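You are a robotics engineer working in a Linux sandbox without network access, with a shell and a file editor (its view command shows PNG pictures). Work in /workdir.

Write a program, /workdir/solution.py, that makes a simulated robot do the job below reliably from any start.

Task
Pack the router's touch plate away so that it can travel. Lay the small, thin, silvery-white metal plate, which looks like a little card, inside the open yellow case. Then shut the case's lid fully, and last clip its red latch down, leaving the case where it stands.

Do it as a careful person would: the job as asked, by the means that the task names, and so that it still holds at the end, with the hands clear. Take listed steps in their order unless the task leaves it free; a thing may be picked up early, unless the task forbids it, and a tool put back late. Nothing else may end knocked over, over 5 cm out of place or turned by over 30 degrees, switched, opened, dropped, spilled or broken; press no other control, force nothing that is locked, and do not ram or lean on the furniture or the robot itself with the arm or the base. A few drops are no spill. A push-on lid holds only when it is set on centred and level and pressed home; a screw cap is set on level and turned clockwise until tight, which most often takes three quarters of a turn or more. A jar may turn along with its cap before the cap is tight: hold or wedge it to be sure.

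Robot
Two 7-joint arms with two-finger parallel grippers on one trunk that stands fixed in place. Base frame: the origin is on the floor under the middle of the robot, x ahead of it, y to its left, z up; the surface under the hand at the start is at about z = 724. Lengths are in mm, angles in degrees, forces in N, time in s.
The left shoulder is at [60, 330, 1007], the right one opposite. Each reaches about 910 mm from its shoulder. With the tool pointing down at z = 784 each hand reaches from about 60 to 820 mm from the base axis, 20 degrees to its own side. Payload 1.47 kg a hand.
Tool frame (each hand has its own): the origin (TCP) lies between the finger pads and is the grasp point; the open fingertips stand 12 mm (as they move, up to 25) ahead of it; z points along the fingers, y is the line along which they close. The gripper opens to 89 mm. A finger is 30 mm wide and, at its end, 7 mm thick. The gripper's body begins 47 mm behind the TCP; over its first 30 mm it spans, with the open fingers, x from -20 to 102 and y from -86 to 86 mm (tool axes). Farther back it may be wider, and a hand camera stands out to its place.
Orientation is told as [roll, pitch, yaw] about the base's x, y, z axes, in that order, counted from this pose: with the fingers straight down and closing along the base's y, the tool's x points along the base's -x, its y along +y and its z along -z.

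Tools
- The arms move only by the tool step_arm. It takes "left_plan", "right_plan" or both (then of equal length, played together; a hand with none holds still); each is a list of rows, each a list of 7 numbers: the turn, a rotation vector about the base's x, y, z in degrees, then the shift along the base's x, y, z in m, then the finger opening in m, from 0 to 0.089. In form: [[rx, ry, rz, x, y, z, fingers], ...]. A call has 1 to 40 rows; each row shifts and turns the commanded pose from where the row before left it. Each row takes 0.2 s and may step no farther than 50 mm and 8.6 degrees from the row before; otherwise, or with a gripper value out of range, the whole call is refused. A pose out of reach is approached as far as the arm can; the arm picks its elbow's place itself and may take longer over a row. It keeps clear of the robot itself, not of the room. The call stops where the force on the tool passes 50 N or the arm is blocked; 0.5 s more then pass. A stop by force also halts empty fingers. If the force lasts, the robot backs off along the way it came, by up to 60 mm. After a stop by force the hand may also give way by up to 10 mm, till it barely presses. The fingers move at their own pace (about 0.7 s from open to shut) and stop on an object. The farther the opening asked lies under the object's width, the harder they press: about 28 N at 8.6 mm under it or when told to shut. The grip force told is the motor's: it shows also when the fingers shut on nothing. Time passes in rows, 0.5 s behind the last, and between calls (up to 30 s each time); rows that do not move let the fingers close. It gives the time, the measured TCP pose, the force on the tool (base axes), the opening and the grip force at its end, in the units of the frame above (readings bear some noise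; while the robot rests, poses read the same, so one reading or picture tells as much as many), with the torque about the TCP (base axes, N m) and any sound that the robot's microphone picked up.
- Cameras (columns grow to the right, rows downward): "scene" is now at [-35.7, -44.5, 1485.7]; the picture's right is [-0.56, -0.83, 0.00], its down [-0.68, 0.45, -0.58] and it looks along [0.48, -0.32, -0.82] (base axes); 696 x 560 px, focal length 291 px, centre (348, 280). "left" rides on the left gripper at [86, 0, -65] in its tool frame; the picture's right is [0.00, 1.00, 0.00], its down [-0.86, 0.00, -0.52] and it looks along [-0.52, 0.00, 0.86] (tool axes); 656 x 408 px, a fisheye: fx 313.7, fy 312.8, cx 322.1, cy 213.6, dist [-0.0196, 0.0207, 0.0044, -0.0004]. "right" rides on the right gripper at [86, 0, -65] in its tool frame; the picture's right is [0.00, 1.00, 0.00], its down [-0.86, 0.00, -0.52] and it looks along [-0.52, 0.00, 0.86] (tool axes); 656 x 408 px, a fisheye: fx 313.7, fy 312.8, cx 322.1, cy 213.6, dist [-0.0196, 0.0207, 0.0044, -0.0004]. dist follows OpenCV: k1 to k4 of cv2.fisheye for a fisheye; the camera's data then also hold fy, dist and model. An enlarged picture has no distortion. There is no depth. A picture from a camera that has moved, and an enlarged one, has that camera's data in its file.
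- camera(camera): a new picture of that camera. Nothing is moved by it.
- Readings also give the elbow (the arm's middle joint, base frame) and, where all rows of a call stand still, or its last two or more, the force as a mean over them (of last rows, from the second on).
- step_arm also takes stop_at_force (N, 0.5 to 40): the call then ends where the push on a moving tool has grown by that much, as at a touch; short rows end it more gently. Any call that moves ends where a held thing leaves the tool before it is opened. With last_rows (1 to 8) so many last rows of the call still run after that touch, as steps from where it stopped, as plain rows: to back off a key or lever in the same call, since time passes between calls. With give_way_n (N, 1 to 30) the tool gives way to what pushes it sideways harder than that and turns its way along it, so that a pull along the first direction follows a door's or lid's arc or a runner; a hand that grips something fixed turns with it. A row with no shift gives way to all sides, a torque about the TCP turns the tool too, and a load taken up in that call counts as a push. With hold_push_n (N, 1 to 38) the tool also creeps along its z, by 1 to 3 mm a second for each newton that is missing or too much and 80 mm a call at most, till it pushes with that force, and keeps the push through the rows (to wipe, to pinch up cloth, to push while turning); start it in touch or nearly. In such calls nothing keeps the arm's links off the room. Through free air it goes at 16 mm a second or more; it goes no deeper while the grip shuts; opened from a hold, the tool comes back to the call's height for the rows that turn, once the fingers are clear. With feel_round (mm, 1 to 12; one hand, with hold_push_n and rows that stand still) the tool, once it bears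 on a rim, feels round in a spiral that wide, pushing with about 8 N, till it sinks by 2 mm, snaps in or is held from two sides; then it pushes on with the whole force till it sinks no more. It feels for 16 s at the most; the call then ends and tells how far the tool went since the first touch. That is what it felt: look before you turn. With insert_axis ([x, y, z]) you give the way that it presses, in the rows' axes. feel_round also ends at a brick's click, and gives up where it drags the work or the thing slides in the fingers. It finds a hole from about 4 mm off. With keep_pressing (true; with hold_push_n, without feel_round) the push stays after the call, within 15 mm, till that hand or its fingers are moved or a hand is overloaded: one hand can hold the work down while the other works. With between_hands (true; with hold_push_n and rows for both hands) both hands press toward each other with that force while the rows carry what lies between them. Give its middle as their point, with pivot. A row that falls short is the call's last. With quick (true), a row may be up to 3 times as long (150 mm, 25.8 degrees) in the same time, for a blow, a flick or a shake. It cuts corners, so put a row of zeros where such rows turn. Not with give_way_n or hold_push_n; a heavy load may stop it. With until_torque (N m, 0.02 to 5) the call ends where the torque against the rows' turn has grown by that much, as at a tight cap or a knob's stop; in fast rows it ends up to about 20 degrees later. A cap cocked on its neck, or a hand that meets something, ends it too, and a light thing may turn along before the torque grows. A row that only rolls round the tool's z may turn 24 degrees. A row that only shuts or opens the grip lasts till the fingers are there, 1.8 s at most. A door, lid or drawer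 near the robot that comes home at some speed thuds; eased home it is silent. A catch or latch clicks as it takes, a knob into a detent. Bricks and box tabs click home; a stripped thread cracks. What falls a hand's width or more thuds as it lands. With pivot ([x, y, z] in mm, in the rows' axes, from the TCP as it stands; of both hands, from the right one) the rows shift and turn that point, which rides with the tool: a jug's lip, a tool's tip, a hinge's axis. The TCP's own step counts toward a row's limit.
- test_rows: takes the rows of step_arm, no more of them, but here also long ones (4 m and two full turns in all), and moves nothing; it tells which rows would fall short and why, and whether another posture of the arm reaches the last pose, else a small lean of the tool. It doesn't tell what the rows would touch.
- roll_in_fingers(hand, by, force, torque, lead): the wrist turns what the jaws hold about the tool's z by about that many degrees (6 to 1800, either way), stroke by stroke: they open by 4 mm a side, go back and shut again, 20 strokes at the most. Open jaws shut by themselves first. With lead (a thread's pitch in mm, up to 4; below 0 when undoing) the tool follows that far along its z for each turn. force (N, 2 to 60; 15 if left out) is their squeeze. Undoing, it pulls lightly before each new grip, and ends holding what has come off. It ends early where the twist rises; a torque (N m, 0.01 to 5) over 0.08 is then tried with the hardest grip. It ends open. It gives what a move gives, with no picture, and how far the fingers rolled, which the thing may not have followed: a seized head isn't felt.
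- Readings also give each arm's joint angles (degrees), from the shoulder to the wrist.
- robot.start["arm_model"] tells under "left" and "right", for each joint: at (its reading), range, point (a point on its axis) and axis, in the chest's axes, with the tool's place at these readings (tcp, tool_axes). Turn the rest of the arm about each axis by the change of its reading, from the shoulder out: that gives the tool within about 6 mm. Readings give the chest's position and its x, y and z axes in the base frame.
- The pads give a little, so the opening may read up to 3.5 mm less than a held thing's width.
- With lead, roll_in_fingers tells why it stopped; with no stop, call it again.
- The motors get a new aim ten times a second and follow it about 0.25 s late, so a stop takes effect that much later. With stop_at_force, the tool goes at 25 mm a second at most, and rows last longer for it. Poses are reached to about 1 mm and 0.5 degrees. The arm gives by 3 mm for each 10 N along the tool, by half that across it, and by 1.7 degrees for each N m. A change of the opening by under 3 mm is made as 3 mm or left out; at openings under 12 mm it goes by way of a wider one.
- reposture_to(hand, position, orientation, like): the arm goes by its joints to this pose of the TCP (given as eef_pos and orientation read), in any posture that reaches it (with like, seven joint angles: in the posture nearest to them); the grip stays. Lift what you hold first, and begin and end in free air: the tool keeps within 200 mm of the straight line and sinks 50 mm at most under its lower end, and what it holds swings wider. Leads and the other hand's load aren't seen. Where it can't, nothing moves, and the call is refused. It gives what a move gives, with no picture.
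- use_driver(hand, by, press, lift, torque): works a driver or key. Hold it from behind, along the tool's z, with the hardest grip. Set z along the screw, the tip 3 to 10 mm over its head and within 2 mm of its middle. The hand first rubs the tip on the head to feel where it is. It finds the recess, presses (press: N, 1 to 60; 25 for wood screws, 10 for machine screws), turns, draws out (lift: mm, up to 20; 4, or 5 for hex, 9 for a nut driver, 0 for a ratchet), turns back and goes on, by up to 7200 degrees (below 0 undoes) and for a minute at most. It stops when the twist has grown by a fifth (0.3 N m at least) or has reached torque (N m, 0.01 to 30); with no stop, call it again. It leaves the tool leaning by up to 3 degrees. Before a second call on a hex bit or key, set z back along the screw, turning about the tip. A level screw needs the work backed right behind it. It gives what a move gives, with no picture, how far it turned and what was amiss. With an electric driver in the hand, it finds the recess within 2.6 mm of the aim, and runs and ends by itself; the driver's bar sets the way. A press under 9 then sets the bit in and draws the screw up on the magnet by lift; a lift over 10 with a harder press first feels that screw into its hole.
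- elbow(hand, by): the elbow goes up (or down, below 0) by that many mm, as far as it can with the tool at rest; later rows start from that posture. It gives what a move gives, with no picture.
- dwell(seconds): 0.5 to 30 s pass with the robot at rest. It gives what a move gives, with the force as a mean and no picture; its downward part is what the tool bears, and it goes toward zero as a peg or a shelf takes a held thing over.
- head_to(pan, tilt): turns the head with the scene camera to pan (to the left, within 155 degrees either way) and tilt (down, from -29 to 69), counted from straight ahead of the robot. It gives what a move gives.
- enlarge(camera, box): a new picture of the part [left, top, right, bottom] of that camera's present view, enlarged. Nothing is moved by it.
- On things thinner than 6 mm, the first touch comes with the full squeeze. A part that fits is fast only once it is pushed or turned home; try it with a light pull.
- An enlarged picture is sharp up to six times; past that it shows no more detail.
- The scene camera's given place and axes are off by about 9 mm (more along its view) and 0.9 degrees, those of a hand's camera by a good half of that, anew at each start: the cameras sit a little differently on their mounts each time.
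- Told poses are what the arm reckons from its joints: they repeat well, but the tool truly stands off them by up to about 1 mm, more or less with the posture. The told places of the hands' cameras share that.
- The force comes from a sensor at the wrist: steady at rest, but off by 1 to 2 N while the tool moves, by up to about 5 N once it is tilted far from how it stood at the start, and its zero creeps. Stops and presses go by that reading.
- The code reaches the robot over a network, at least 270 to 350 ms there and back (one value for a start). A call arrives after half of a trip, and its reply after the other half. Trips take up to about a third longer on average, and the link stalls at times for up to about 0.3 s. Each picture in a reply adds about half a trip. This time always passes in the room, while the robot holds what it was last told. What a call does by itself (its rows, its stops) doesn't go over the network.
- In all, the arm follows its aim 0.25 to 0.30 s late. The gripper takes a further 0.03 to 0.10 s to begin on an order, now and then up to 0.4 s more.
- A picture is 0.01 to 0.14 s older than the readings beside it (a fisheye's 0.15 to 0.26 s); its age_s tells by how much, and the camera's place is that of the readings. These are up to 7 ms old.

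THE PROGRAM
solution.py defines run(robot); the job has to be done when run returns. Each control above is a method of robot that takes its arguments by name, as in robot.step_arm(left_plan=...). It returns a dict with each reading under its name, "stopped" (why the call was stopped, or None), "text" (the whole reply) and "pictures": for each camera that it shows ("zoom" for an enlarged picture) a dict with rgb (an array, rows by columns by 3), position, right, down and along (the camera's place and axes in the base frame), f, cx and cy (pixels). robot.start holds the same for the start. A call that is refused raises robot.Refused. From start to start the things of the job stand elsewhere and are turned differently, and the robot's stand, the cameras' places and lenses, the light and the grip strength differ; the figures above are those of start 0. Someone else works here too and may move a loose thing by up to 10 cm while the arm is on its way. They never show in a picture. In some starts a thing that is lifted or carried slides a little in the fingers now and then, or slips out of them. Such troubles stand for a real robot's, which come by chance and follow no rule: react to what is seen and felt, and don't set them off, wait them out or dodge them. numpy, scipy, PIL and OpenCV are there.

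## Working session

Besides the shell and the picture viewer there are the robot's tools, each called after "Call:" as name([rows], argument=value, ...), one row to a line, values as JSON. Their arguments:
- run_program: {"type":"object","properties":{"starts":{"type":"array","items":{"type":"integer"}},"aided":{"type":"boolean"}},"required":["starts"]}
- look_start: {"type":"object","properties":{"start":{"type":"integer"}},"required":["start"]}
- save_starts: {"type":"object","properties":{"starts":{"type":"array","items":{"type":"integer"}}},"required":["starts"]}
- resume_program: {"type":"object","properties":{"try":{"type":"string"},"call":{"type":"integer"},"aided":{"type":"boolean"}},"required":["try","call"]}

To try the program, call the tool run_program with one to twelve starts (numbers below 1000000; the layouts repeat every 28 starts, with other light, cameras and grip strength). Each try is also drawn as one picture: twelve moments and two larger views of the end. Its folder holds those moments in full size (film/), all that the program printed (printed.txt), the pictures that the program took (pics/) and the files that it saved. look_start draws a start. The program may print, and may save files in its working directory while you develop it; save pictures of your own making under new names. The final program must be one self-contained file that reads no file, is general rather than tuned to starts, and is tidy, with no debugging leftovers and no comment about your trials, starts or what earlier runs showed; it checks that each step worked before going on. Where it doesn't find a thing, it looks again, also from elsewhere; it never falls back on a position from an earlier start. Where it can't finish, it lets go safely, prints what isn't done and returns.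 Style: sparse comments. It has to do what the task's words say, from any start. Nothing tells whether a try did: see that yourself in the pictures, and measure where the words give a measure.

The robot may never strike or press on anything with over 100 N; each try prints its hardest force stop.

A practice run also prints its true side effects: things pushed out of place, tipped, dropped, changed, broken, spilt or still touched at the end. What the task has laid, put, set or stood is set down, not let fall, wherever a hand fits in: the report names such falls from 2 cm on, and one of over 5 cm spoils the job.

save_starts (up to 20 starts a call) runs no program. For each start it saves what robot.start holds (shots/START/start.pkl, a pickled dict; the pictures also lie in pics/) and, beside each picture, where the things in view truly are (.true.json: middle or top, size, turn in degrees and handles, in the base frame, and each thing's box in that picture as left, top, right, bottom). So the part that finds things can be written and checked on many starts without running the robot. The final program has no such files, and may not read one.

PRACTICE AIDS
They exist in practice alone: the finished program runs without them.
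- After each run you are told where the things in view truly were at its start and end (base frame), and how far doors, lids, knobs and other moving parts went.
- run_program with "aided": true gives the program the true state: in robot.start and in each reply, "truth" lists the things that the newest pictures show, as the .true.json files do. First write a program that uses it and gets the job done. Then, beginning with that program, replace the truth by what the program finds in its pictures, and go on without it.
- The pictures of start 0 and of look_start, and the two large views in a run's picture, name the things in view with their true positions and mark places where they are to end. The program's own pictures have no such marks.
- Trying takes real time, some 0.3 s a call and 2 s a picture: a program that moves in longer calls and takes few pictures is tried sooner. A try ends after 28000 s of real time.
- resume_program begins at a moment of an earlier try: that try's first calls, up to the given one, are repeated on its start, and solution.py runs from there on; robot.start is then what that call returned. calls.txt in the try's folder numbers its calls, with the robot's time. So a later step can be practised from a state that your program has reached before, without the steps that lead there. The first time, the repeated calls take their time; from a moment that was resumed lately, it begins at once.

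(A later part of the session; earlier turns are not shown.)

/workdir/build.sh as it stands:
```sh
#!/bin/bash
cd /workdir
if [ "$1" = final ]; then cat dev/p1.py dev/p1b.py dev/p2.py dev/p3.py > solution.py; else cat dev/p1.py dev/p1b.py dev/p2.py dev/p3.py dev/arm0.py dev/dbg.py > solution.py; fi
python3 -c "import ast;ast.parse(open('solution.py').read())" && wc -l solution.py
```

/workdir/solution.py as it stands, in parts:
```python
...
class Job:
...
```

Call:
run_program(starts=[2026], aided=true)

```text
start 2026: the program ran to its end; ended at 338 s after 137 calls; force stops 0; side effects: none; picture: runs/036_start2026/film.png
truly, at the start (base frame, mm): aluminium touch plate middle [289.0, -95.0, 725.0], turned -44.0 degrees; yellow case top [572.0, -123.0, 728.0], turned 111.0 degrees; tool case lid middle [618.0, -243.0, 853.0], turned to 105.0 degrees (shut 0.0, open 105.0); red case latch middle [621.0, -250.0, 956.0], turned to 80.0 degrees (shut 0.0, open 80.0); orange-ringed surfacing router bit middle [495.0, 160.0, 755.0], turned 180.0 degrees; control box plug middle [600.0, 50.0, 774.0], turned 180.0 degrees; green-ringed dovetail router bit middle [495.0, 190.0, 757.0], turned 180.0 degrees; stick battery middle [565.0, 165.0, 770.0], turned -90.0 degrees; blue-ringed ball router bit middle [495.0, 220.0, 760.0], turned 180.0 degrees; yellow-ringed vee router bit middle [495.0, 250.0, 759.0], turned 180.0 degrees; pencil middle [414.0, -266.0, 728.0], turned 180.0 degrees; beech bit block middle [495.0, 220.0, 739.0], turned 180.0 degrees; yellow tool case middle [571.0, -120.0, 755.0], turned 111.0 degrees; red-ringed straight router bit middle [495.0, 280.0, 761.0], turned 180.0 degrees; router plug middle [686.0, 50.0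, 774.0], turned 180.0 degrees; blast gate middle [447.0, -710.0, 1152.0], slid to 0.0 (shut 0.0, open 68.0)
truly, at the end (base frame, mm): tool case lid middle [574.0, -127.0, 820.0], turned to -0.0 degrees (shut 0.0, open 105.0); red case latch middle [545.0, -50.0, 778.0], turned to 0.0 degrees (shut 0.0, open 80.0); blast gate middle [447.0, -710.0, 1152.0], slid to 0.0 (shut 0.0, open 68.0); Z minus button middle [520.0, 500.0, 782.0], slid to -0.0 (shut 0.0, open 3.0); Probe button middle [520.0, 458.0, 782.0], slid to -0.0 (shut 0.0, open 3.0); Reset button middle [520.0, 422.0, 782.0], slid to -0.0 (shut 0.0, open 3.0); Y minus button middle [520.0, 565.0, 782.0], slid to -0.0 (shut 0.0, open 3.0); extractor switch middle [288.0, -595.0, 665.0], slid to -0.0 (shut 0.0, open 30.0); Park button middle [548.0, 458.0, 782.0], slid to -0.0 (shut 0.0, open 3.0); program dial middle [536.0, 374.0, 788.0], turned to 0.0 degrees (shut 0.0, open 180.0); X plus button middle [548.0, 536.0, 782.0], slid to -0.0 (shut 0.0, open 3.0); Hold button middle [548.0, 422.0, 782.0], slid to -0.0 (shut 0.0, open 3.0)
truly, parts that move: tool case lid turns from 0 (shut) to 105 (open) degrees: 105 at the start, -0 to 105 on the way, -0 at the end; red case latch turns from 0 (shut) to 80 (open) degrees: 80 at the start, 0 to 80 on the way, 0 at the end; blast gate slides from 0 (shut) to 68 (open) mm: 0 at the start, 0 to 0 on the way, 0 at the end; Z minus button slides from 0 (shut) to 3 (open) mm: -0 at the start, -0 to -0 on the way, -0 at the end; Probe button slides from 0 (shut) to 3 (open) mm: -0 at the start, -0 to -0 on the way, -0 at the end; Reset button slides from 0 (shut) to 3 (open) mm: -0 at the start, -0 to -0 on the way, -0 at the end; Y minus button slides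 from 0 (shut) to 3 (open) mm: -0 at the start, -0 to -0 on the way, -0 at the end; Park button slides from 0 (shut) to 3 (open) mm: -0 at the start, -0 to -0 on the way, -0 at the end
114, 58, 41, 21]   | case [574.0, -126.0, 728.0] 110.0 tilt 0 lid -0.0 latch 0.0 plate [561.0, -120.0, 729.0] -159.0 0
   t=318 step l p=[530.8, -11.7, 851.8] F=[0.0, 0.1, 0.1] w=0.0 J=[33, 24, 2, 107, 6, 42, 141]   
   t=323 step l p=[239.0, 200.6, 1073.3] F=[0.4, -0.2, 0.0] w=0.0 J=[32, -51, 2, 139, 2, 92, 144]   
   t=326 repo l p=[215.5, 485.8, 1074.1] F=[0.4, -0.2, -0.1] w=0.0 J=[-45, -51, 0, 139, 0, 92, 75]   
   t=327 step l p=[215.9, 485.5, 1074.2] F=[0.4, -0.1, -0.1] w=88.8 J=[-45, -51, 0, 139, 0, 92, 75]   
   t=329 step r p=[597.1, -266.1, 834.8] F=[-0.1, -0.5, 0.2] w=0.0 J=[8, 21, -11, 116, 51, 47, 25]   
   t=334 step r p=[280.4, -304.6, 1074.4] F=[-0.2, -0.1, 0.1] w=0.0 J=[6, -51, 0, 139, 0, 92, 71]   
   t=336 repo r p=[215.6, -486.1, 1074.0] F=[0.1, -0.2, 0.4] w=0.0 J=[-45, -51, 0, 139, 0, 92, 75]   
   t=338 step r p=[216.0, -485.8, 1074.1] F=[0.2, -0.1, 0.5] w=88.8 J=[-45, -51, 0, 139, 0, 92, 75]   
Done: plate in the case, lid shut, latch clipped.
real 811 cpu 90
.                                                                                                                                                                                                                                                                                                                                                                                                                                                                                                                                                                                                                                                                                                                                                                                                                                                                                                                                                                                                                                                                                                                                                                                                                                                                 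                                                                                                                                                                                                                                                                                           .
```

```bash
cd /workdir && cut -c1-230 runs/036_start2026/printed.txt | sed -n 1,100p
```

```text
 LOOK True [ 574.1 -122.   111.7  105.3  723.9] sd [2.7 2.4 0.4 0.6] err [2.1 1.  0.7 0.3] 1.8s
   t=7 repo l p=[215.7, 485.6, 1073.6] F=[0.1, 0.0, 0.2] w=88.8 J=[-46, -51, 0, 139, 0, 92, 74]   | case [572.0, -123.0, 728.0] 111.0 tilt 0 lid 105.0 latch 80.0 plate [289.0, -95.0, 725.0] -44.0 0
   t=12 repo r p=[215.7, -485.7, 1073.5] F=[-0.1, -0.3, -0.2] w=88.8 J=[-45, -51, 0, 139, 0, 92, 75]   
 LOOK True [ 571.4 -123.3  111.3  105.   724.2] sd [1.5 1.5 0.4 0.5] err [-0.6 -0.3  0.3  0. ] 2.9s
 PLATES [(1.02, [287.8, -92.4], 136), (0.18, [521.4, 15.7], 168), (0.15, [741.0, -370.2], 98)] ([289.0, -95.0, 725.0], -44.0, 0)
 PLANS 4 [(40.6, 'l', (25.0, 44, 0)), (41.0, 'r', (25.0, 44, 0)), (41.3, 'r', (25.0, 44, 180))]
   t=37 repo l p=[164.2, 135.7, 1073.4] F=[0.3, 0.0, 0.2] w=88.8 J=[59, -51, 2, 139, 1, 92, 16]   
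   t=42 step l p=[288.2, -91.6, 858.9] F=[0.0, -0.1, 0.5] w=43.5 J=[56, 10, 6, 124, -1, 46, 18]   
 TOOK left (25.0, 44, 0) J [62, 10, 0, 124, 0, 46, 18]
 LOOK True [ 571.1 -123.3  111.2  104.8  724.3] sd [1.5 1.4 0.3 0.5] err [-0.9 -0.3  0.2 -0.2] 2.9s
 PLATES [(0.93, [289.2, -99.0], 136), (0.04, [425.8, -137.4], 92), (0.01, [382.3, -158.4], 164)] ([289.0, -95.0, 725.0], -44.0, 0)
   t=51 step l p=[289.2, -98.3, 793.0] F=[0.1, -0.2, 0.0] w=43.5 J=[59, 19, 3, 125, -1, 37, 19]   
 LOOK True [ 571.1 -123.3  111.2  104.7  724.3] sd [1.5 1.4 0.3 0.5] err [-0.9 -0.3  0.2 -0.3] 3.0s
 PLATES [(0.75, [289.1, -98.5], 140), (0.03, [417.4, 19.5], 92), (0.0, [263.7, -19.5], 80)] ([289.0, -95.0, 725.0], -44.0, 0)
   t=60 step l p=[289.5, -99.0, 760.2] F=[0.2, -0.2, 0.1] w=43.5 J=[60, 23, 2, 125, -1, 32, 21]   | case [572.0, -123.0, 728.0] 111.0 tilt 0 lid 105.0 latch 80.0 plate [250.0, -173.0, 725.0] -41.0 0
   t=61 step l p=[289.1, -98.2, 754.9] F=[0.4, -0.3, 0.1] w=43.5 J=[60, 24, 2, 125, -2, 31, 21]   
   t=63 step l p=[288.9, -99.3, 748.5] F=[0.2, -0.4, 0.5] w=43.5 J=[60, 25, 2, 125, -2, 30, 22] STOP stopped in row the force on the tool changed by as much as w  
   t=66 step l p=[288.8, -99.2, 749.9] F=[-0.7, 0.3, 3.3] w=13.5 J=[60, 24, 2, 125, -2, 31, 22]   
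   t=68 step l p=[288.6, -98.8, 749.6] F=[0.0, -0.1, 0.3] w=43.5 J=[60, 24, 2, 125, -2, 31, 22]   
   t=71 step l p=[314.9, -70.9, 764.5] F=[0.2, -0.2, 0.5] w=43.5 J=[56, 21, 2, 128, -2, 32, 17]   
stow_plate: the fingers missed the plate
   t=73 step l p=[314.4, -70.3, 834.2] F=[0.4, -0.2, -0.1] w=43.5 J=[55, 12, 2, 126, -1, 42, 16]   
   t=77 step l p=[177.2, 143.6, 1073.5] F=[0.6, -0.4, -0.3] w=43.5 J=[55, -51, 2, 139, 1, 92, 14]   
   t=80 repo l p=[215.5, 486.0, 1074.0] F=[-0.2, -0.1, 0.2] w=43.5 J=[-45, -51, 0, 139, 0, 92, 75]   
   t=82 step l p=[215.8, 485.6, 1073.9] F=[0.3, 0.0, 0.1] w=88.8 J=[-45, -51, 0, 139, 0, 92, 75]   
 LOOK True [ 571.2 -123.3  111.1  104.6  724.3] sd [1.4 1.3 0.3 0.5] err [-0.8 -0.3  0.1 -0.4] 1.7s
 PLATES [(0.64, [249.5, -171.2], 138), (0.19, [519.6, 15.5], 168), (0.15, [741.0, -370.4], 98)] ([250.0, -173.0, 725.0], -41.0, 0)
 PLANS 4 [(43.3, 'l', (25.0, 44, 0)), (45.5, 'r', (25.0, 44, 0)), (49.6, 'l', (25.0, 44, 180))]
   t=104 repo l p=[138.1, 124.2, 1074.0] F=[0.4, -0.3, -0.3] w=88.8 J=[67, -51, 2, 139, 1, 92, 26]   
   t=108 step l p=[249.3, -172.2, 857.0] F=[0.4, 0.0, 0.1] w=43.5 J=[66, 20, 4, 110, -2, 50, 29]   
 TOOK left (25.0, 44, 0) J [69, 20, 0, 110, 0, 50, 28]
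 LOOK True [ 572.2 -125.1  111.1  104.5  724. ] sd [1.  1.1 0.3 0.4] err [ 0.2 -2.1  0.1 -0.5] 2.6s
 PLATES [(0.68, [249.5, -173.5], 136), (0.06, [368.0, -295.7], 4), (0.04, [225.5, -49.7], 80)] ([250.0, -173.0, 725.0], -41.0, 0)
   t=117 step l p=[249.1, -172.6, 793.6] F=[0.7, -0.1, 0.0] w=43.5 J=[65, 26, 4, 113, -2, 41, 27]   
 LOOK True [ 572.3 -125.   111.1  104.5  724. ] sd [1.  1.1 0.3 0.4] err [ 0.3 -2.   0.1 -0.5] 2.2s
 PLATES [(0.43, [250.8, -176.4], 140), (0.05, [368.0, -296.5], 4), (0.02, [351.5, -37.0], 4)] ([250.0, -173.0, 725.0], -41.0, 0)
   t=124 step l p=[250.8, -174.8, 760.2] F=[0.5, 0.0, 0.7] w=43.5 J=[66, 31, 3, 112, -3, 37, 30]   
   t=126 step l p=[250.0, -175.4, 754.8] F=[0.2, -0.1, 0.2] w=43.5 J=[66, 31, 4, 112, -3, 37, 30]   
   t=128 step l p=[249.8, -175.8, 748.6] F=[0.3, -0.2, 0.5] w=43.5 J=[66, 32, 4, 112, -4, 36, 30] STOP stopped in row the force on the tool changed by as much as w  
   t=131 step l p=[250.2, -175.5, 750.0] F=[0.5, -0.5, 2.1] w=24.8 J=[66, 32, 4, 112, -3, 36, 30]   | case [572.0, -123.0, 728.0] 111.0 tilt 0 lid 105.0 latch 80.0 plate [250.0, -173.0, 726.0] -42.0 0
   t=136 step l p=[250.4, -175.3, 821.8] F=[0.3, -0.2, -0.1] w=24.8 J=[65, 24, 5, 111, -2, 46, 29]   | case [572.0, -123.0, 728.0] 111.0 tilt 0 lid 105.0 latch 80.0 plate [250.0, -173.0, 797.0] -42.0 0
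   t=140 step l p=[427.7, -143.0, 821.7] F=[0.2, -0.2, -0.1] w=24.8 J=[41, 35, 14, 94, -10, 52, -52]   | case [572.0, -123.0, 728.0] 111.0 tilt 0 lid 105.0 latch 80.0 plate [429.0, -140.0, 797.0] -110.0 1
 LOOK True [ 570.8 -125.5  111.2  104.3  724.9] sd [0.8 0.8 0.2 0.4] err [-1.2 -2.5  0.2 -0.7] 2.0s
   t=147 step l p=[557.1, -120.3, 784.0] F=[0.8, -0.1, 0.7] w=24.8 J=[30, 54, 20, 70, -18, 59, -108]   | case [572.0, -123.0, 728.0] 111.0 tilt 0 lid 105.0 latch 80.0 plate [560.0, -118.0, 759.0] -159.0 0
   t=149 step l p=[556.0, -120.1, 760.1] F=[0.5, 0.0, 0.3] w=24.8 J=[30, 56, 19, 70, -19, 57, -107]   | case [572.0, -123.0, 728.0] 111.0 tilt 0 lid 105.0 latch 80.0 plate [559.0, -118.0, 735.0] -159.0 0
   t=152 step l p=[556.3, -119.6, 754.4] F=[0.1, 0.3, 1.1] w=24.8 J=[30, 56, 19, 70, -19, 57, -107] STOP stopped in row  the force on the tool changed by as much as   | case [572.0, -123.0, 728.0] 111.0 tilt 0 lid 105.0 latch 80.0
   t=154 step l p=[556.4, -119.8, 754.3] F=[0.5, -0.1, 0.3] w=36.0 J=[30, 56, 19, 70, -19, 57, -107]   
   t=156 step l p=[555.9, -120.3, 867.1] F=[0.5, 0.0, 0.4] w=36.0 J=[29, 48, 22, 66, -17, 69, -108]   
 LOOK True [ 572.4 -126.4  111.   104.5  724.9] sd [0.4 0.5 0.2 0.3] err [ 0.4 -3.4 -0.  -0.5] 2.3s
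 PLATES [(0.45, [561.9, -120.4], 20), (0.07, [519.9, -27.4], 8), (0.06, [500.4, -31.9], 176)] ([559.0, -118.0, 729.0], -159.0, 0)
   t=162 step l p=[555.1, -120.4, 937.0] F=[0.6, 0.0, -0.1] w=36.0 J=[30, 46, 22, 58, -16, 79, -110]   
   t=167 step l p=[223.8, 181.9, 1073.4] F=[0.4, -0.1, 0.0] w=36.0 J=[22, -53, 12, 139, 9, 93, -130]   
   t=172 repo l p=[215.7, 486.1, 1074.3] F=[0.2, -0.1, 0.4] w=36.0 J=[-45, -51, 0, 139, 0, 92, 75]   
   t=174 step l p=[216.6, 485.8, 1074.5] F=[0.4, 0.0, 0.2] w=88.8 J=[-45, -51, 0, 139, 0, 92, 75]   
 LOOK True [ 572.4 -126.3  111.   104.5  724.9] sd [0.5 0.6 0.2 0.4] err [ 0.4 -3.3 -0.  -0.5] 1.7s
 PLANS 4 [(7.2, 'r', (1, 90, 15)), (10.3, 'r', (1, 90, 0)), (11.3, 'r', (-1, 90, 0))]
   t=180 repo r p=[279.2, -311.2, 1074.0] F=[-0.1, -0.4, -0.1] w=88.8 J=[6, -51, 0, 139, 0, 92, -14]   
   t=184 step r p=[572.6, -286.4, 994.8] F=[-0.3, -0.4, 0.0] w=62.8 J=[9, 1, -11, 115, 22, 58, -32]   
 TOOK right (1, 90, 15) J [-1, 1, -1, 115, 23, 58, -32]
 LOOK True [ 572.2 -125.2  110.9  104.3  724.9] sd [0.4 0.5 0.1 0.2] err [ 0.2 -2.2 -0.1 -0.7] 2.0s
   t=192 step r p=[583.1, -261.8, 930.5] F=[-0.1, 0.0, -0.2] w=62.8 J=[10, 7, -9, 118, 27, 48, -35]   
   t=194 step r p=[583.0, -262.3, 930.8] F=[-0.3, -0.6, -0.2] w=35.5 J=[10, 7, -9, 118, 27, 48, -35]   
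   t=199 step r p=[553.4, -185.3, 939.5] F=[0.2, -0.2, 4.1] w=35.5 J=[23, 1, -1, 126, -27, 41, 18]   | case [572.0, -122.0, 728.0] 110.0 tilt 0 lid 74.1 latch 80.0 plate [560.0, -117.0, 729.0] -159.0 0
   t=201 step r p=[553.2, -185.2, 939.5] F=[-0.5, 0.2, -0.2] w=62.8 J=[23, 1, -1, 126, -27, 41, 18]   | case [572.0, -122.0, 728.0] 110.0 tilt 0 lid 74.1 latch 80.0 plate [559.0, -118.0, 729.0] -159.0 0
   t=203 step r p=[527.5, -172.0, 1001.4] F=[-0.2, -0.1, -0.3] w=62.8 J=[24, -6, 1, 124, -23, 51, 16]   
   t=206 step r p=[268.8, -259.1, 1074.2] F=[-0.3, -0.2, 0.2] w=62.8 J=[27, -51, -5, 139, -4, 92, 1]   
   t=209 repo r p=[215.7, -485.5, 1074.3] F=[-0.4, -0.1, 0.2] w=62.8 J=[-45, -51, 0, 139, 0, 92, 75]   
   t=210 step r p=[215.6, -485.6, 1074.2] F=[-0.3, 0.0, 0.2] w=88.8 J=[-45, -51, 0, 139, 0, 92, 75]   
 LOOK True [ 572.5 -125.3  110.5   73.8  724.9] sd [1.  1.2 0.8 0.9] err [ 0.5 -3.3  0.5 -0.3] 2.2s
 PLANS 51 [(9.5, 'r', (0, 50, 0)), (9.9, 'r', (0, 50, -12)), (10.0, 'r', (0, 50, 12))]
   t=217 repo r p=[278.2, -301.5, 1074.3] F=[-0.2, 0.1, 0.0] w=88.8 J=[6, -51, 1, 139, 1, 92, 76]   
   t=221 step r p=[622.3, -258.8, 975.1] F=[-0.2, 0.1, 0.0] w=42.0 J=[3, 26, -6, 82, 24, 83, 61]   
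 TOOK right (0, 50, 0) J [-1, 25, -1, 83, 23, 82, 62]
 LOOK True [ 573.  -124.1  110.4   73.7  724.9] sd [0.6 0.6 0.4 0.4] err [ 1.  -2.1  0.4 -0.4] 2.0s
   t=229 step r p=[611.9, -230.0, 912.2] F=[-0.4, 0.0, 0.4] w=42.0 J=[6, 26, -5, 93, 26, 72, 60]   
   t=232 step r p=[612.1, -230.2, 912.6] F=[0.1, 0.2, 0.6] w=14.0 J=[6, 26, -5, 93, 26, 72, 60]   | case [572.0, -122.0, 728.0] 111.0 tilt 0 lid 74.1 latch 80.0 plate [560.0, -118.0, 729.0] -159.0 0
   t=239 step r p=[562.1, -94.3, 858.2] F=[0.4, -0.9, 3.7] w=14.0 J=[53, 38, -13, 92, -39, 76, 129]  thud | case [574.0, -126.0, 728.0] 110.0 tilt 0 lid -0.0 latch 80.0 plate [561.0, -120.0, 729.0] -159.0 0
   t=241 step r p=[561.5, -94.3, 856.4] F=[-0.2, -0.1, 0.0] w=42.5 J=[53, 38, -13, 92, -39, 76, 129]   
   t=243 step r p=[542.7, -43.7, 902.0] F=[0.2, -0.1, 0.3] w=42.5 J=[56, 39, -12, 83, -37, 86, 127]   
   t=247 step r p=[248.1, -217.8, 1073.1] F=[-0.2, -0.2, 0.7] w=42.5 J=[56, -54, -14, 139, -12, 94, 116]   
   t=250 repo r p=[215.8, -485.6, 1074.1] F=[-0.1, 0.0, 0.1] w=42.5 J=[-45, -51, 0, 139, 0, 92, 75]   
   t=252 step r p=[215.9, -485.4, 1074.1] F=[-0.2, -0.1, 0.1] w=88.8 J=[-45, -51, 0, 139, 0, 92, 75]   
 LOOK True [ 574.5 -127.1  110.6   -0.3  724.9] sd [1.1 1.2 1.1 1.1] err [ 0.5 -1.1  0.6 -0.3] 2.9s
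 LOOK True [ 574.5 -127.2  110.7   -0.3  724.9] sd [0.8 0.9 0.9 0.8] err [ 0.5 -1.2  0.7 -0.3] 1.9s
 PLANS 12 [(35.8, 'r', (0, 25, -20)), (36.4, 'r', (0, 15, -10)), (37.3, 'r', (30, 25, -20))]
   t=265 repo r p=[278.1, -301.5, 1074.3] F=[-0.4, 0.0, 0.7] w=88.8 J=[6, -51, 1, 139, 1, 92, 71]   
   t=270 step r p=[596.5, -261.6, 835.8] F=[0.1, -0.1, 0.7] w=0.0 J=[7, 21, -10, 116, 50, 47, 26]   
 TOOK right (0, 25, -20) J [0, 21, -2, 117, 48, 45, 28]
 LOOK True [ 574.4 -127.4  110.5    0.4  724.9] sd [0.5 0.5 0.4 0.3] err [ 0.4 -1.4  0.5  0.4] 2.1s
   t=277 step r p=[605.1, -224.7, 775.5] F=[-0.4, -0.5, 0.1] w=0.0 J=[10, 30, -7, 114, 59, 40, 21]   
 PLANS 35 [(23.9, 'l', (0, 8, 0)), (24.5, 'l', (0, 8, -10)), (27.8, 'l', (0, 15, 0))]
   t=280 repo l p=[240.2, 203.1, 1073.7] F=[0.3, -0.1, 0.1] w=88.8 J=[31, -51, 2, 139, 2, 92, 143]   
   t=284 step l p=[524.8, 4.4, 914.5] F=[-0.1, 0.2, 0.3] w=0.0 J=[29, 17, 5, 106, 4, 51, 142]   
 TOOK left (0, 8, 0) J [34, 17, 0, 106, 6, 51, 140]
 LOOK True [ 574.4 -127.1  110.4    0.7  724.9] sd [0.3 0.4 0.3 0.3] err [ 0.4 -1.1  0.4  0.7] 2.0s
   t=292 step l p=[529.9, -4.2, 845.7] F=[0.0, 0.3, 0.1] w=0.0 J=[32, 24, 3, 108, 6, 42, 140]   
   t=296 step l p=[537.4, -27.1, 782.2] F=[0.1, 0.7, 0.4] w=0.0 J=[34, 34, 2, 105, 6, 35, 142]   | case [574.0, -126.0, 728.0] 110.0 tilt 0 lid -0.0 latch 5.6 plate [561.0, -120.0, 729.0] -159.0 0
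   t=298 step l p=[537.9, -28.6, 782.2] F=[0.0, 0.6, 0.3] w=0.0 J=[34, 34, 2, 104, 6, 35, 142] r p=[604.5, -223.8, 775.6] F=[-0.3, -0.3, 0.1] w=0.0 J=[10, 30, -7, 114, 59, 40, 22]   
   t=299 step l p=[538.4, -29.5, 782.2] F=[-0.2, 1.7, 0.6] w=0.0 J=[34, 34, 2, 104, 5, 36, 142] r p=[604.4, -223.3, 775.7] F=[0.2, -1.9, 0.2] w=0.0 J=[10, 30, -7, 115, 59, 40, 22]   | case [574.0, -126.0, 728.0] 110.0 tilt 0 lid -
   t=300 step l p=[538.5, -29.8, 782.2] F=[-1.5, 3.5, 1.3] w=0.0 J=[34, 34, 2, 104, 5, 36, 142] r p=[604.6, -223.0, 775.9] F=[0.6, -3.2, 0.2] w=0.0 J=[10, 30, -7, 115, 59, 40, 22]   | case [574.0, -126.0, 728.0] 110.0 tilt 0 lid -
```

```bash
cd /workdir && ./build.sh && cat >> solution.py <<'E'

_i0 = Job.__init__
def _init(s, robot):
    _i0(s, robot); s.tumbled = True
Job.__init__ = _init
E
echo ok
```

```text
1249 solution.py
ok
```

Call:
resume_program(try="035_start2026", call=27, aided=true)

```text
start 2026: the program ran to its end; ended at 360 s after 118 calls; force stops 0; side effects: touch plate tipped; picture: runs/037_start2026/film.png
truly, at the start (base frame, mm): aluminium touch plate middle [289.0, -95.0, 725.0], turned -44.0 degrees; yellow case top [572.0, -123.0, 728.0], turned 111.0 degrees; tool case lid middle [618.0, -243.0, 853.0], turned to 105.0 degrees (shut 0.0, open 105.0); red case latch middle [621.0, -250.0, 956.0], turned to 80.0 degrees (shut 0.0, open 80.0); orange-ringed surfacing router bit middle [495.0, 160.0, 755.0], turned 180.0 degrees; control box plug middle [600.0, 50.0, 774.0], turned 180.0 degrees; green-ringed dovetail router bit middle [495.0, 190.0, 757.0], turned 180.0 degrees; stick battery middle [565.0, 165.0, 770.0], turned -90.0 degrees; blue-ringed ball router bit middle [495.0, 220.0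, 760.0], turned 180.0 degrees; yellow-ringed vee router bit middle [495.0, 250.0, 759.0], turned 180.0 degrees; pencil middle [414.0, -266.0, 728.0], turned 180.0 degrees; beech bit block middle [495.0, 220.0, 739.0], turned 180.0 degrees; yellow tool case middle [571.0, -120.0, 755.0], turned 111.0 degrees; red-ringed straight router bit middle [495.0, 280.0, 761.0], turned 180.0 degrees; router plug middle [686.0, 50.0, 774.0], turned 180.0 degrees; blast gate middle [447.0, -710.0, 1152.0], slid to 0.0 (shut 0.0, open 68.0)
truly, at the end (base frame, mm): tool case lid middle [571.0, -121.0, 820.0], turned to -0.0 degrees (shut 0.0, open 105.0); red case latch middle [541.0, -43.0, 778.0], turned to 0.0 degrees (shut 0.0, open 80.0); blast gate middle [447.0, -710.0, 1152.0], slid to 0.0 (shut 0.0, open 68.0); Z minus button middle [520.0, 500.0, 782.0], slid to -0.0 (shut 0.0, open 3.0); Probe button middle [520.0, 458.0, 782.0], slid to -0.0 (shut 0.0, open 3.0); Reset button middle [520.0, 422.0, 782.0], slid to -0.0 (shut 0.0, open 3.0); Y minus button middle [520.0, 565.0, 782.0], slid to -0.0 (shut 0.0, open 3.0); extractor switch middle [288.0, -595.0, 665.0], slid to -0.0 (shut 0.0, open 30.0); Park button middle [548.0, 458.0, 782.0], slid to -0.0 (shut 0.0, open 3.0); program dial middle [536.0, 374.0, 788.0], turned to 0.0 degrees (shut 0.0, open 180.0); X plus button middle [548.0, 536.0, 782.0], slid to -0.0 (shut 0.0, open 3.0); Hold button middle [548.0, 422.0, 782.0], slid to -0.0 (shut 0.0, open 3.0)
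truly, parts that move: tool case lid turns from 0 (shut) to 105 (open) degrees: 105 at the start, -0 to 105 on the way, -0 at the end; red case latch turns from 0 (shut) to 80 (open) degrees: 80 at the start, 0 to 80 on the way, 0 at the end; blast gate slides from 0 (shut) to 68 (open) mm: 0 at the start, 0 to 0 on the way, 0 at the end; Z minus button slides from 0 (shut) to 3 (open) mm: -0 at the start, -0 to -0 on the way, -0 at the end; Probe button slides from 0 (shut) to 3 (open) mm: -0 at the start, -0 to -0 on the way, -0 at the end; Reset button slides from 0 (shut) to 3 (open) mm: -0 at the start, -0 to -0 on the way, -0 at the end; Y minus button slides from 0 (shut) to 3 (open) mm: -0 at the start, -0 to -0 on the way, -0 at the end; Park button slides from 0 (shut) to 3 (open) mm: -0 at the start, -0 to -0 on the way, -0 at the end
114, 60, 42, 21]   | case [570.0, -119.0, 728.0] 111.0 tilt 0 lid -0.0 latch 0.0 plate [560.0, -95.0, 729.0] -40.0 180
   t=340 step l p=[541.6, -0.6, 850.9] F=[-0.2, 0.5, 0.1] w=0.0 J=[31, 29, 0, 99, 16, 54, 132]   
   t=345 step l p=[241.0, 205.7, 1073.0] F=[0.3, 0.0, 0.2] w=0.0 J=[30, -51, 2, 139, 2, 92, 144]   
   t=347 repo l p=[215.2, 486.1, 1073.9] F=[0.6, 0.0, 0.2] w=0.0 J=[-45, -51, 0, 139, 0, 92, 75]   
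   t=349 step l p=[215.6, 485.7, 1074.0] F=[0.4, 0.0, -0.1] w=88.8 J=[-45, -51, 0, 139, 0, 92, 75]   
   t=351 step r p=[594.7, -259.1, 833.1] F=[-0.2, -0.5, 0.4] w=0.0 J=[12, 22, -15, 117, 53, 48, 25]   
   t=355 step r p=[279.0, -302.0, 1073.6] F=[-0.2, -0.3, 0.2] w=0.0 J=[9, -51, -1, 139, -1, 92, 73]   
   t=358 repo r p=[215.4, -485.7, 1073.9] F=[-0.1, -0.4, 0.2] w=0.0 J=[-45, -51, 0, 139, 0, 92, 75]   
   t=360 step r p=[215.7, -485.4, 1073.9] F=[0.0, -0.3, 0.4] w=88.8 J=[-45, -51, 0, 139, 0, 92, 75]   
Done: plate in the case, lid shut, latch clipped.
real 667 cpu 63
.                                                                                                                                                                                                                                                                                                                                                                                                                                                                                                                                                                                                                                                                                                                                                                                                                                                                                                                                                                                                                                                                                                                                                                                                                                                                                                                                                                                                                                                                                                                                                            .
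```

```bash
cd /workdir && cut -c1-230 runs/037_start2026/printed.txt | sed -n 1,48p; cat dev/p2.py | sed -n 60,197p
```

```text
 LOOK True [ 571.3 -115.4  111.8  104.4  724.1] sd [3.6 4.  1.  1.1] err [-0.7  7.6  0.8 -0.6] 1.8s
   t=98 repo l p=[215.5, 486.1, 1073.8] F=[0.5, -0.2, 0.1] w=88.8 J=[-45, -51, 0, 139, 0, 92, 75]   | case [572.0, -123.0, 728.0] 111.0 tilt None lid 105.0 latch 80.0 plate [310.0, -96.0, 725.0] -46.0 180
   t=100 repo r p=[215.3, -485.4, 1074.0] F=[-0.2, 0.0, -0.1] w=88.8 J=[-44, -51, 0, 139, 0, 92, 75]   
 LOOK True [ 571.2 -116.1  111.7  104.5  724.1] sd [3.4 3.7 0.8 0.7] err [-0.8  6.9  0.7 -0.5] 3.5s
 PLATES [(1.27, [309.0, -86.1], 136), (0.17, [519.1, 23.5], 170), (0.15, [742.0, -360.1], 98)] ([310.0, -96.0, 725.0], -46.0, 180)
 PLANS 4 [(40.2, 'r', (25.0, 44, 180)), (40.3, 'l', (25.0, 44, 0)), (40.7, 'r', (25.0, 44, 0))]
   t=124 repo r p=[217.5, -175.7, 1074.4] F=[-0.3, -0.1, -0.3] w=88.8 J=[45, -51, 0, 139, 0, 92, -92]   
   t=128 step r p=[308.7, -86.2, 857.6] F=[-0.5, -0.2, -0.5] w=43.5 J=[45, -13, 0, 150, 0, 43, -91]   | case [572.0, -123.0, 728.0] 111.0 tilt 0 lid 105.0 latch 80.0 plate [310.0, -96.0, 725.0] -46.0 180
 TOOK right (25.0, 44, 180) J [44, -13, 0, 151, 0, 43, -92]
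 LOOK True [ 570.6 -123.4  111.3  103.9  724.4] sd [1.8 1.8 0.6 0.7] err [-1.4 -0.4  0.3 -1.1] 2.0s
 PLATES [(1.14, [310.0, -97.2], 136), (0.04, [283.5, -104.1], 128), (0.01, [438.0, 2.4], 80)] ([310.0, -96.0, 725.0], -46.0, 180)
   t=136 step r p=[310.0, -97.6, 793.2] F=[-0.1, -0.5, 0.0] w=43.5 J=[44, -4, -1, 155, -1, 28, -92]   
 LOOK True [ 570.7 -123.6  111.2  103.9  724.4] sd [1.7 1.8 0.6 0.7] err [-1.3 -0.6  0.2 -1.1] 2.5s
 PLATES [(0.93, [311.4, -98.4], 136), (0.13, [440.3, 21.3], 92), (0.03, [326.5, -73.2], 124)] ([310.0, -96.0, 725.0], -46.0, 180)
   t=144 step r p=[310.6, -97.5, 759.9] F=[-0.2, -0.1, -0.6] w=43.5 J=[43, 3, -1, 156, 1, 21, -94]   
   t=145 step r p=[311.0, -97.6, 755.1] F=[-0.3, -0.3, -0.3] w=43.5 J=[43, 4, -1, 155, 1, 20, -94]   
   t=148 step r p=[311.1, -97.5, 747.4] F=[-0.1, -0.2, 0.0] w=43.5 J=[43, 6, 0, 155, 1, 19, -94] STOP stopped in row : the force on the tool changed by as much as  
   t=151 step r p=[311.0, -97.8, 748.8] F=[-1.2, -0.8, 4.3] w=24.8 J=[43, 6, -1, 155, 0, 19, -93]   | case [572.0, -123.0, 728.0] 111.0 tilt 0 lid 105.0 latch 80.0 plate [310.0, -96.0, 726.0] -44.0 180
 FACE 0.0
 FACE 0.0
   t=156 step r p=[310.7, -98.1, 820.2] F=[-0.5, -0.4, -0.3] w=24.8 J=[43, -9, 0, 154, 0, 35, -93]   | case [572.0, -123.0, 728.0] 111.0 tilt 0 lid 105.0 latch 80.0 plate [309.0, -96.0, 797.0] -44.0 180
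   t=158 step r p=[415.8, -60.4, 820.5] F=[-0.2, -0.4, -0.1] w=24.8 J=[40, 9, -2, 133, 1, 38, -99]   | case [572.0, -123.0, 728.0] 111.0 tilt 0 lid 105.0 latch 80.0 plate [415.0, -58.0, 797.0] -44.0 180
 LOOK True [ 571.1 -123.7  111.1  103.9  723.7] sd [1.2 1.5 0.5 0.7] err [-0.9 -0.7  0.1 -1.1] 1.8s
   t=164 step r p=[562.9, -102.6, 782.9] F=[0.0, -0.4, 0.1] w=24.8 J=[30, 30, -6, 109, 4, 41, -120]   | case [572.0, -123.0, 728.0] 111.0 tilt 0 lid 105.0 latch 80.0 plate [562.0, -101.0, 760.0] -39.0 179
   t=166 step r p=[563.3, -103.4, 758.8] F=[-0.6, -0.2, -0.3] w=24.8 J=[29, 33, -5, 109, 4, 39, -120]   | case [572.0, -123.0, 728.0] 111.0 tilt 0 lid 105.0 latch 80.0 plate [562.0, -102.0, 736.0] -39.0 180
   t=169 step r p=[564.0, -103.3, 752.7] F=[-0.3, -0.1, 0.2] w=24.8 J=[29, 34, -5, 109, 4, 38, -120] STOP stopped in row : the force on the tool changed by as much as  | case [572.0, -123.0, 728.0] 111.0 tilt 0 lid 105.0 latch 80.
   t=171 step r p=[563.9, -103.4, 752.7] F=[-0.3, -0.1, -0.3] w=36.0 J=[28, 34, -5, 109, 4, 38, -120]   | case [572.0, -123.0, 728.0] 111.0 tilt 0 lid 105.0 latch 80.0 plate [563.0, -102.0, 729.0] -39.0 180
   t=173 step r p=[562.9, -103.6, 864.6] F=[-0.4, -0.2, -0.3] w=36.0 J=[28, 22, -4, 106, 2, 52, -118]   
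 LOOK True [ 571.8 -124.   111.1  104.1  723.7] sd [0.8 1.2 0.1 0.6] err [-0.2 -1.   0.1 -0.9] 1.9s
 PLATES [(0.34, [564.3, -104.5], 140), (0.09, [679.8, -80.5], 88), (0.06, [661.8, -37.0], 172)] ([563.0, -102.0, 729.0], -39.0, 180)
   t=179 step r p=[563.2, -103.9, 934.4] F=[-0.1, -0.4, -0.6] w=36.0 J=[28, 17, -4, 101, 2, 62, -118]   
   t=183 step r p=[260.6, -239.0, 1073.9] F=[-0.6, 0.0, -0.1] w=36.0 J=[30, -51, -3, 139, -2, 92, -113]   
   t=188 repo r p=[215.4, -485.6, 1073.8] F=[-0.4, -0.3, 0.0] w=36.0 J=[-45, -51, 0, 139, 0, 92, 75]   
   t=190 step r p=[215.6, -485.5, 1073.8] F=[-0.3, -0.2, 0.0] w=88.5 J=[-45, -51, 0, 139, 0, 92, 75]   
 LOOK True [ 571.7 -124.   111.1  104.2  723.7] sd [0.8 1.2 0.2 0.5] err [-0.3 -1.   0.1 -0.8] 2.4s
 PLANS 4 [(7.1, 'r', (1, 90, 15)), (10.3, 'r', (1, 90, 0)), (11.3, 'r', (-1, 90, 0))]
   t=197 repo r p=[279.4, -310.1, 1073.8] F=[-0.8, -0.3, -0.3] w=88.5 J=[5, -51, 0, 139, 0, 92, -14]   
   t=200 step r p=[572.1, -283.2, 994.8] F=[-0.3, -0.5, 0.0] w=62.5 J=[9, 1, -10, 115, 23, 57, -32]   
 TOOK right (1, 90, 15) J [-1, 1, -1, 115, 22, 57, -32]
 LOOK True [ 572.  -123.6  111.   104.8  723.7] sd [0.3 0.4 0.1 0.3] err [-0.  -0.6  0.  -0.2] 1.8s
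   t=208 step r p=[583.9, -261.8, 926.7] F=[-0.2, -0.1, 0.1] w=62.5 J=[10, 8, -9, 118, 27, 48, -35]   
   t=212 step r p=[584.6, -262.0, 927.1] F=[-0.4, 0.4, 0.5] w=35.5 J=[10, 8, -9, 118, 27, 48, -35]   | case [573.0, -124.0, 728.0] 111.0 tilt 0 lid 105.0 latch 80.0 plate [563.0, -102.0, 730.0] -39.0 180
   t=217 step r p=[552.5, -183.3, 936.3] F=[0.3, -0.5, -0.8] w=35.5 J=[22, 1, -1, 126, -26, 40, 17]   | case [570.0, -119.0, 728.0] 111.0 tilt 0 lid 74.1 latch 80.0 plate [560.0, -96.0, 729.0] -39.0 180
   t=218 step r p=[552.4, -183.2, 936.3] F=[-0.1, 0.0, 0.4] w=62.5 J=[22, 1, -1, 126, -26, 40, 17]   | case [569.0, -119.0, 728.0] 111.0 tilt 0 lid 74.1 latch 80.0 plate [559.0, -96.0, 729.0] -39.0 180
   t=220 step r p=[528.3, -171.1, 1000.6] F=[-0.2, -0.3, -0.2] w=62.5 J=[24, -6, 1, 124, -23, 50, 15]   
   t=224 step r p=[268.0, -259.7, 1074.1] F=[-0.2, 0.2, 0.5] w=62.5 J=[27, -52, -5, 139, -4, 92, 1]   
   t=226 repo r p=[215.8, -486.0, 1073.8] F=[-0.2, -0.1, 0.1] w=62.5 J=[-45, -51, 0, 139, 0, 92, 75]   
   t=228 step r p=[216.0, -485.4, 1073.9] F=[-0.2, 0.2, 0.1] w=88.5 J=[-45, -51, 0, 139, 0, 92, 75]   
        """Postures near the given ones with the elbow kept on top, and how far they miss in mm."""
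        for _ in range(rounds):
            tcp, tool, points, axes = self.forward(joints)
            error = np.c_[(positions - tcp) / 300, np.cross(tool, rotations, axis=1).sum(2) / 2]
            jacobian = np.dstack([np.cross(axes, tcp[:, None] - points) / 300, axes])
            normal = jacobian @ jacobian.transpose(0, 2, 1) + np.diag([1e-3, 1e-3, 0.02, 1e-3, 1e-3, 1e-3, 1e-3])
            step = np.degrees(np.linalg.solve(normal, jacobian @ error[..., None])[..., 0])
            joints = (joints + step / np.maximum(1, abs(step).max(1, keepdims=True) / 25)).clip(*self.limits.T)
        return joints, 300 * np.linalg.norm(error, axis=1)

    def upright(self, positions, rotations):
        """The plain elbow-up postures for poses with the tool straight down."""
        bearing, heading = azimuth(positions - self.shoulder), azimuth(rotations[:, :, 0])
        joints = np.tile([0.0, -50, 0, 140, 0, 90, 0], (len(positions), 1))
        joints[:, 0], joints[:, 6] = -self.side * bearing, self.side * wrap(heading - bearing)
        return self.solve(positions, rotations, joints, 10)[0]

    def spheres(self, joints, opening):
        tcp, tool, points, _ = self.forward(joints)
        hand, along = hand_spheres(opening), np.linspace(0, 1, 5)[:, None]
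        links = [points[:, [a]] * (1 - along) + points[:, [b]] * along for a, b in ((0, 3), (3, 5))]
        centres = np.concatenate([tcp[:, None] + hand[:, :3] @ tool.transpose(0, 2, 1), *links], 1)
        return centres, np.r_[hand[:, 3], np.full(6, 70), 62, 58, 58, 58]

    def gate(self, position, rotation):
        """A pose high and near the shoulder from which to reach out to the given one."""
        bearing = (position - self.shoulder) * [1, 1, 0]
        place = self.shoulder * [1, 1, 0] + GATE_RADIUS * bearing / np.linalg.norm(bearing) + TRAVEL_HEIGHT * Z
        twist = rotation @ DOWN
        return place, turn(Z, np.degrees(np.arctan2(twist[1, 0] - twist[0, 1], twist[0, 0] + twist[1, 1]))) @ DOWN

    def lookout(self, spot, twist):
        """A pose high over a spot, or as near to it as is easy."""
        bearing, reach = azimuth(spot - self.shoulder), np.linalg.norm((spot - self.shoulder)[:2])
        place = self.shoulder * [1, 1, 0] + turn(Z, bearing) @ [np.clip(reach, 250, 560), 0, TRAVEL_HEIGHT]
        return place, turn(Z, bearing + 180 + twist) @ DOWN

    def way_in(self, position, rotation, lid, standoff=70):
        """The gate, a pose overhead, and a pose a little back along the tool."""
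        height = TABLE + (325 if lid > 10 else 225)
        back = position - np.clip(height - position[2], 0, standoff) * rotation[:, 2]
        over = np.r_[back[:2], max(back[2], height)]
        wrist = over - 247 * rotation[:, 2] - self.shoulder
        over[:2] -= wrist[:2] * max(0, 1 - np.sqrt(max(680 ** 2 - wrist[2] ** 2, 1)) / np.linalg.norm(wrist[:2]))
        return [self.gate(over, rotation), (over, rotation), (back, rotation)]


def way_costs(arm, ways, opening, case, lids, clutter, others, joints, nearness):
    """What each way costs in strain and nearness (inf: impassable), and the postures at its poses."""
    positions, rotations = (np.array([[pose[i] for pose in way] for way in ways]) for i in (0, 1))
    lids = np.broadcast_to(lids, positions.shape[1])
    joints = arm.upright(positions[:, 0], rotations[:, 0]) if joints is None else np.tile(joints, (len(ways), 1))
    costs, postures = np.zeros(len(ways)), [joints.copy()]
    right_bound = min(case.origin[1] - 290, -360)  # the extractor's pipe stands past the right end of the bench
    for k in range(len(lids) - 1):
        live = np.flatnonzero(np.isfinite(costs))
        if not len(live):
            break
        shift = positions[live, k + 1] - positions[live, k]
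        spin = Rotation.from_matrix(rotations[live, k + 1] @ rotations[live, k].transpose(0, 2, 1)).as_rotvec()
        length = np.maximum(np.linalg.norm(shift, axis=1), 150 * np.linalg.norm(spin, axis=1))
        worst, steps = np.zeros(len(live)), int(length.max() / 30) + 1
        for t in np.arange(1, steps + 1) / steps:
            rotation = Rotation.from_rotvec(t * spin).as_matrix() @ rotations[live, k]
            posture, miss = arm.solve(positions[live, k] + t * shift, rotation, joints[live], 5)
            centres, radii = arm.spheres(posture, opening)
            gap = case_distance(case, lids[k] + t * (lids[k + 1] - lids[k]), centres) - radii
            gap[:, :8] += nearness  # how much closer the fingers may come
            apart = np.linalg.norm(centres[:, 12:, None] - others[:, :3], axis=-1) - radii[12:, None] - others[:, 3]
            gap, apart = gap.min(1), apart.min((1, 2))
            slack = np.minimum(posture - arm.limits[:, 0], arm.limits[:, 1] - posture).min(1)
            swing = abs(posture - joints[live]).max(1)
            low, busy = (TABLE + 115 - centres[..., 2] + radii).clip(1) / 40, clutter.at(centres)
            outboard = ((right_bound - centres[..., 1] + radii) * (centres[..., 0] > 350)).clip(0).max(1)
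            cost = (3 * np.exp(-gap / 8) + 3 * np.exp(-apart / 25) + 4 * np.exp(-slack / 8) + (swing / 30) ** 2
                    + 0.5 * (low.clip(0, 1) * busy)[:, :12].sum(1) + 2 * (low ** 2 * (busy + 0.1))[:, 12:].sum(1)
                    + outboard / 4 + sum(30 * np.exp(-abs(posture - bump)[:, :6].max(1) / 20) for bump in arm.bumps))
            cost[(miss > 2) | (gap < 0) | (apart < 0) | (slack < 3)] = np.inf
            worst, joints[live] = np.maximum(worst, cost), posture
        costs[live] += worst + length / 400
        postures.append(joints.copy())
    return costs, np.stack(postures, 1)


def pinch_pose(place, yaw, opening):
    """The hand upright with its fingertips at a place."""
    return place + tip_length(opening) * Z, turn(Z, yaw) @ DOWN


def carry_way(case, start, width, detour, early, place, yaw):
    """Level from a pose, by a halt outside the case, till past its rim; then down onto a place (case frame)."""
    end, height = case.at(place), start[0][2] - tip_length(width)
    heading = azimuth(-start[1][:, 0])
    swing = wrap(case.yaw + yaw - heading)
    if detour is None:
        early = max(0, 1 - 130 / max(np.linalg.norm((end - start[0])[:2]), 1))
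        halt = start[0] + early * (end - start[0])
    else:
        halt = case.at(detour)
    line = np.linspace(end, halt, 60)
    clear = case.contains(line[:, None] + OUTLINE * [1.3, 2.1, 1] @ turn(Z, heading + swing).T).all(1)
    brink = line[max(clear.cumprod().sum() - 1, 0)]
    places = [np.r_[brink[:2], height], np.r_[end[:2], min(height, end[2] + 30)], end]
    return ([start, pinch_pose(np.r_[halt[:2], height], heading + early * swing, width)]
            + [pinch_pose(place, heading + swing, width) for place in places])


def turning_way(plate, twist):
    """Poses that stand the plate on edge, pinched by its ends at a corner of the fingers; then those that tip it on."""
    upright = turn(Z, plate.yaw + twist) @ DOWN

    def pose(lean, ahead, height, opening):
        rotation = upright @ turn(Y, lean)
        return plate.place + ahead * upright[:, 0] + height * Z - rotation @ [15, 0, tip_length(opening)], rotation

    swing = [pose(lean, 6, height, PLATE_LENGTH) for lean, height in ((-32, 10), (0, 25), (35, 33), (68, 38), (68, 27))]
    sweep = [pose(68, 6, 65, PLATE_LENGTH)] + [pose(0, *place, 0) for place in ((55, 45), (55, 14), (18, 14))]
    return [pose(-32, 6, 0, END_OPENING)] + swing, sweep


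def edge_pose(case, lid, side, facing, lean):
    """The hand astride the lid's front edge, beside the latch."""
    rotation = case.axes @ turn(Y, -lid) @ turn(Z, side * lean) @ turn(Y, 90) @ turn(Z, facing) @ DOWN
    return case.on_lid([151, side * 39, 18.5], lid), rotation


def handle_pose(case, lid, facing, pitch, lean):
    """The hand on the lid's handle, its fingers closing across the bar."""
    rotation = case.axes @ turn(Y, -lid) @ turn(X, lean) @ turn(Y, pitch) @ turn(Z, facing) @ DOWN
    return case.on_lid([98, 0, 60.5], lid) - 14 * rotation[:, 2], rotation


def poke_pose(case, point, twist, pitch, lean):
    """The shut hand leaning away from the case, the foremost corner of its fingers at a point (case frame)."""
    outward = case.axes @ turn(Z, 180 if point[0] > 0 else 0)
    rotation = outward @ turn(X, lean) @ turn(Y, -pitch) @ turn(Z, twist) @ DOWN
    corners = [[x, side * y, z] for x in (-15, 15) for side in (-1, 1) for y, z in ((7, 24.5), (14, 14.5))] @ rotation.T
    return case.at(point) - np.average(corners, 0, np.exp(corners @ outward[:, 0])), rotation
```

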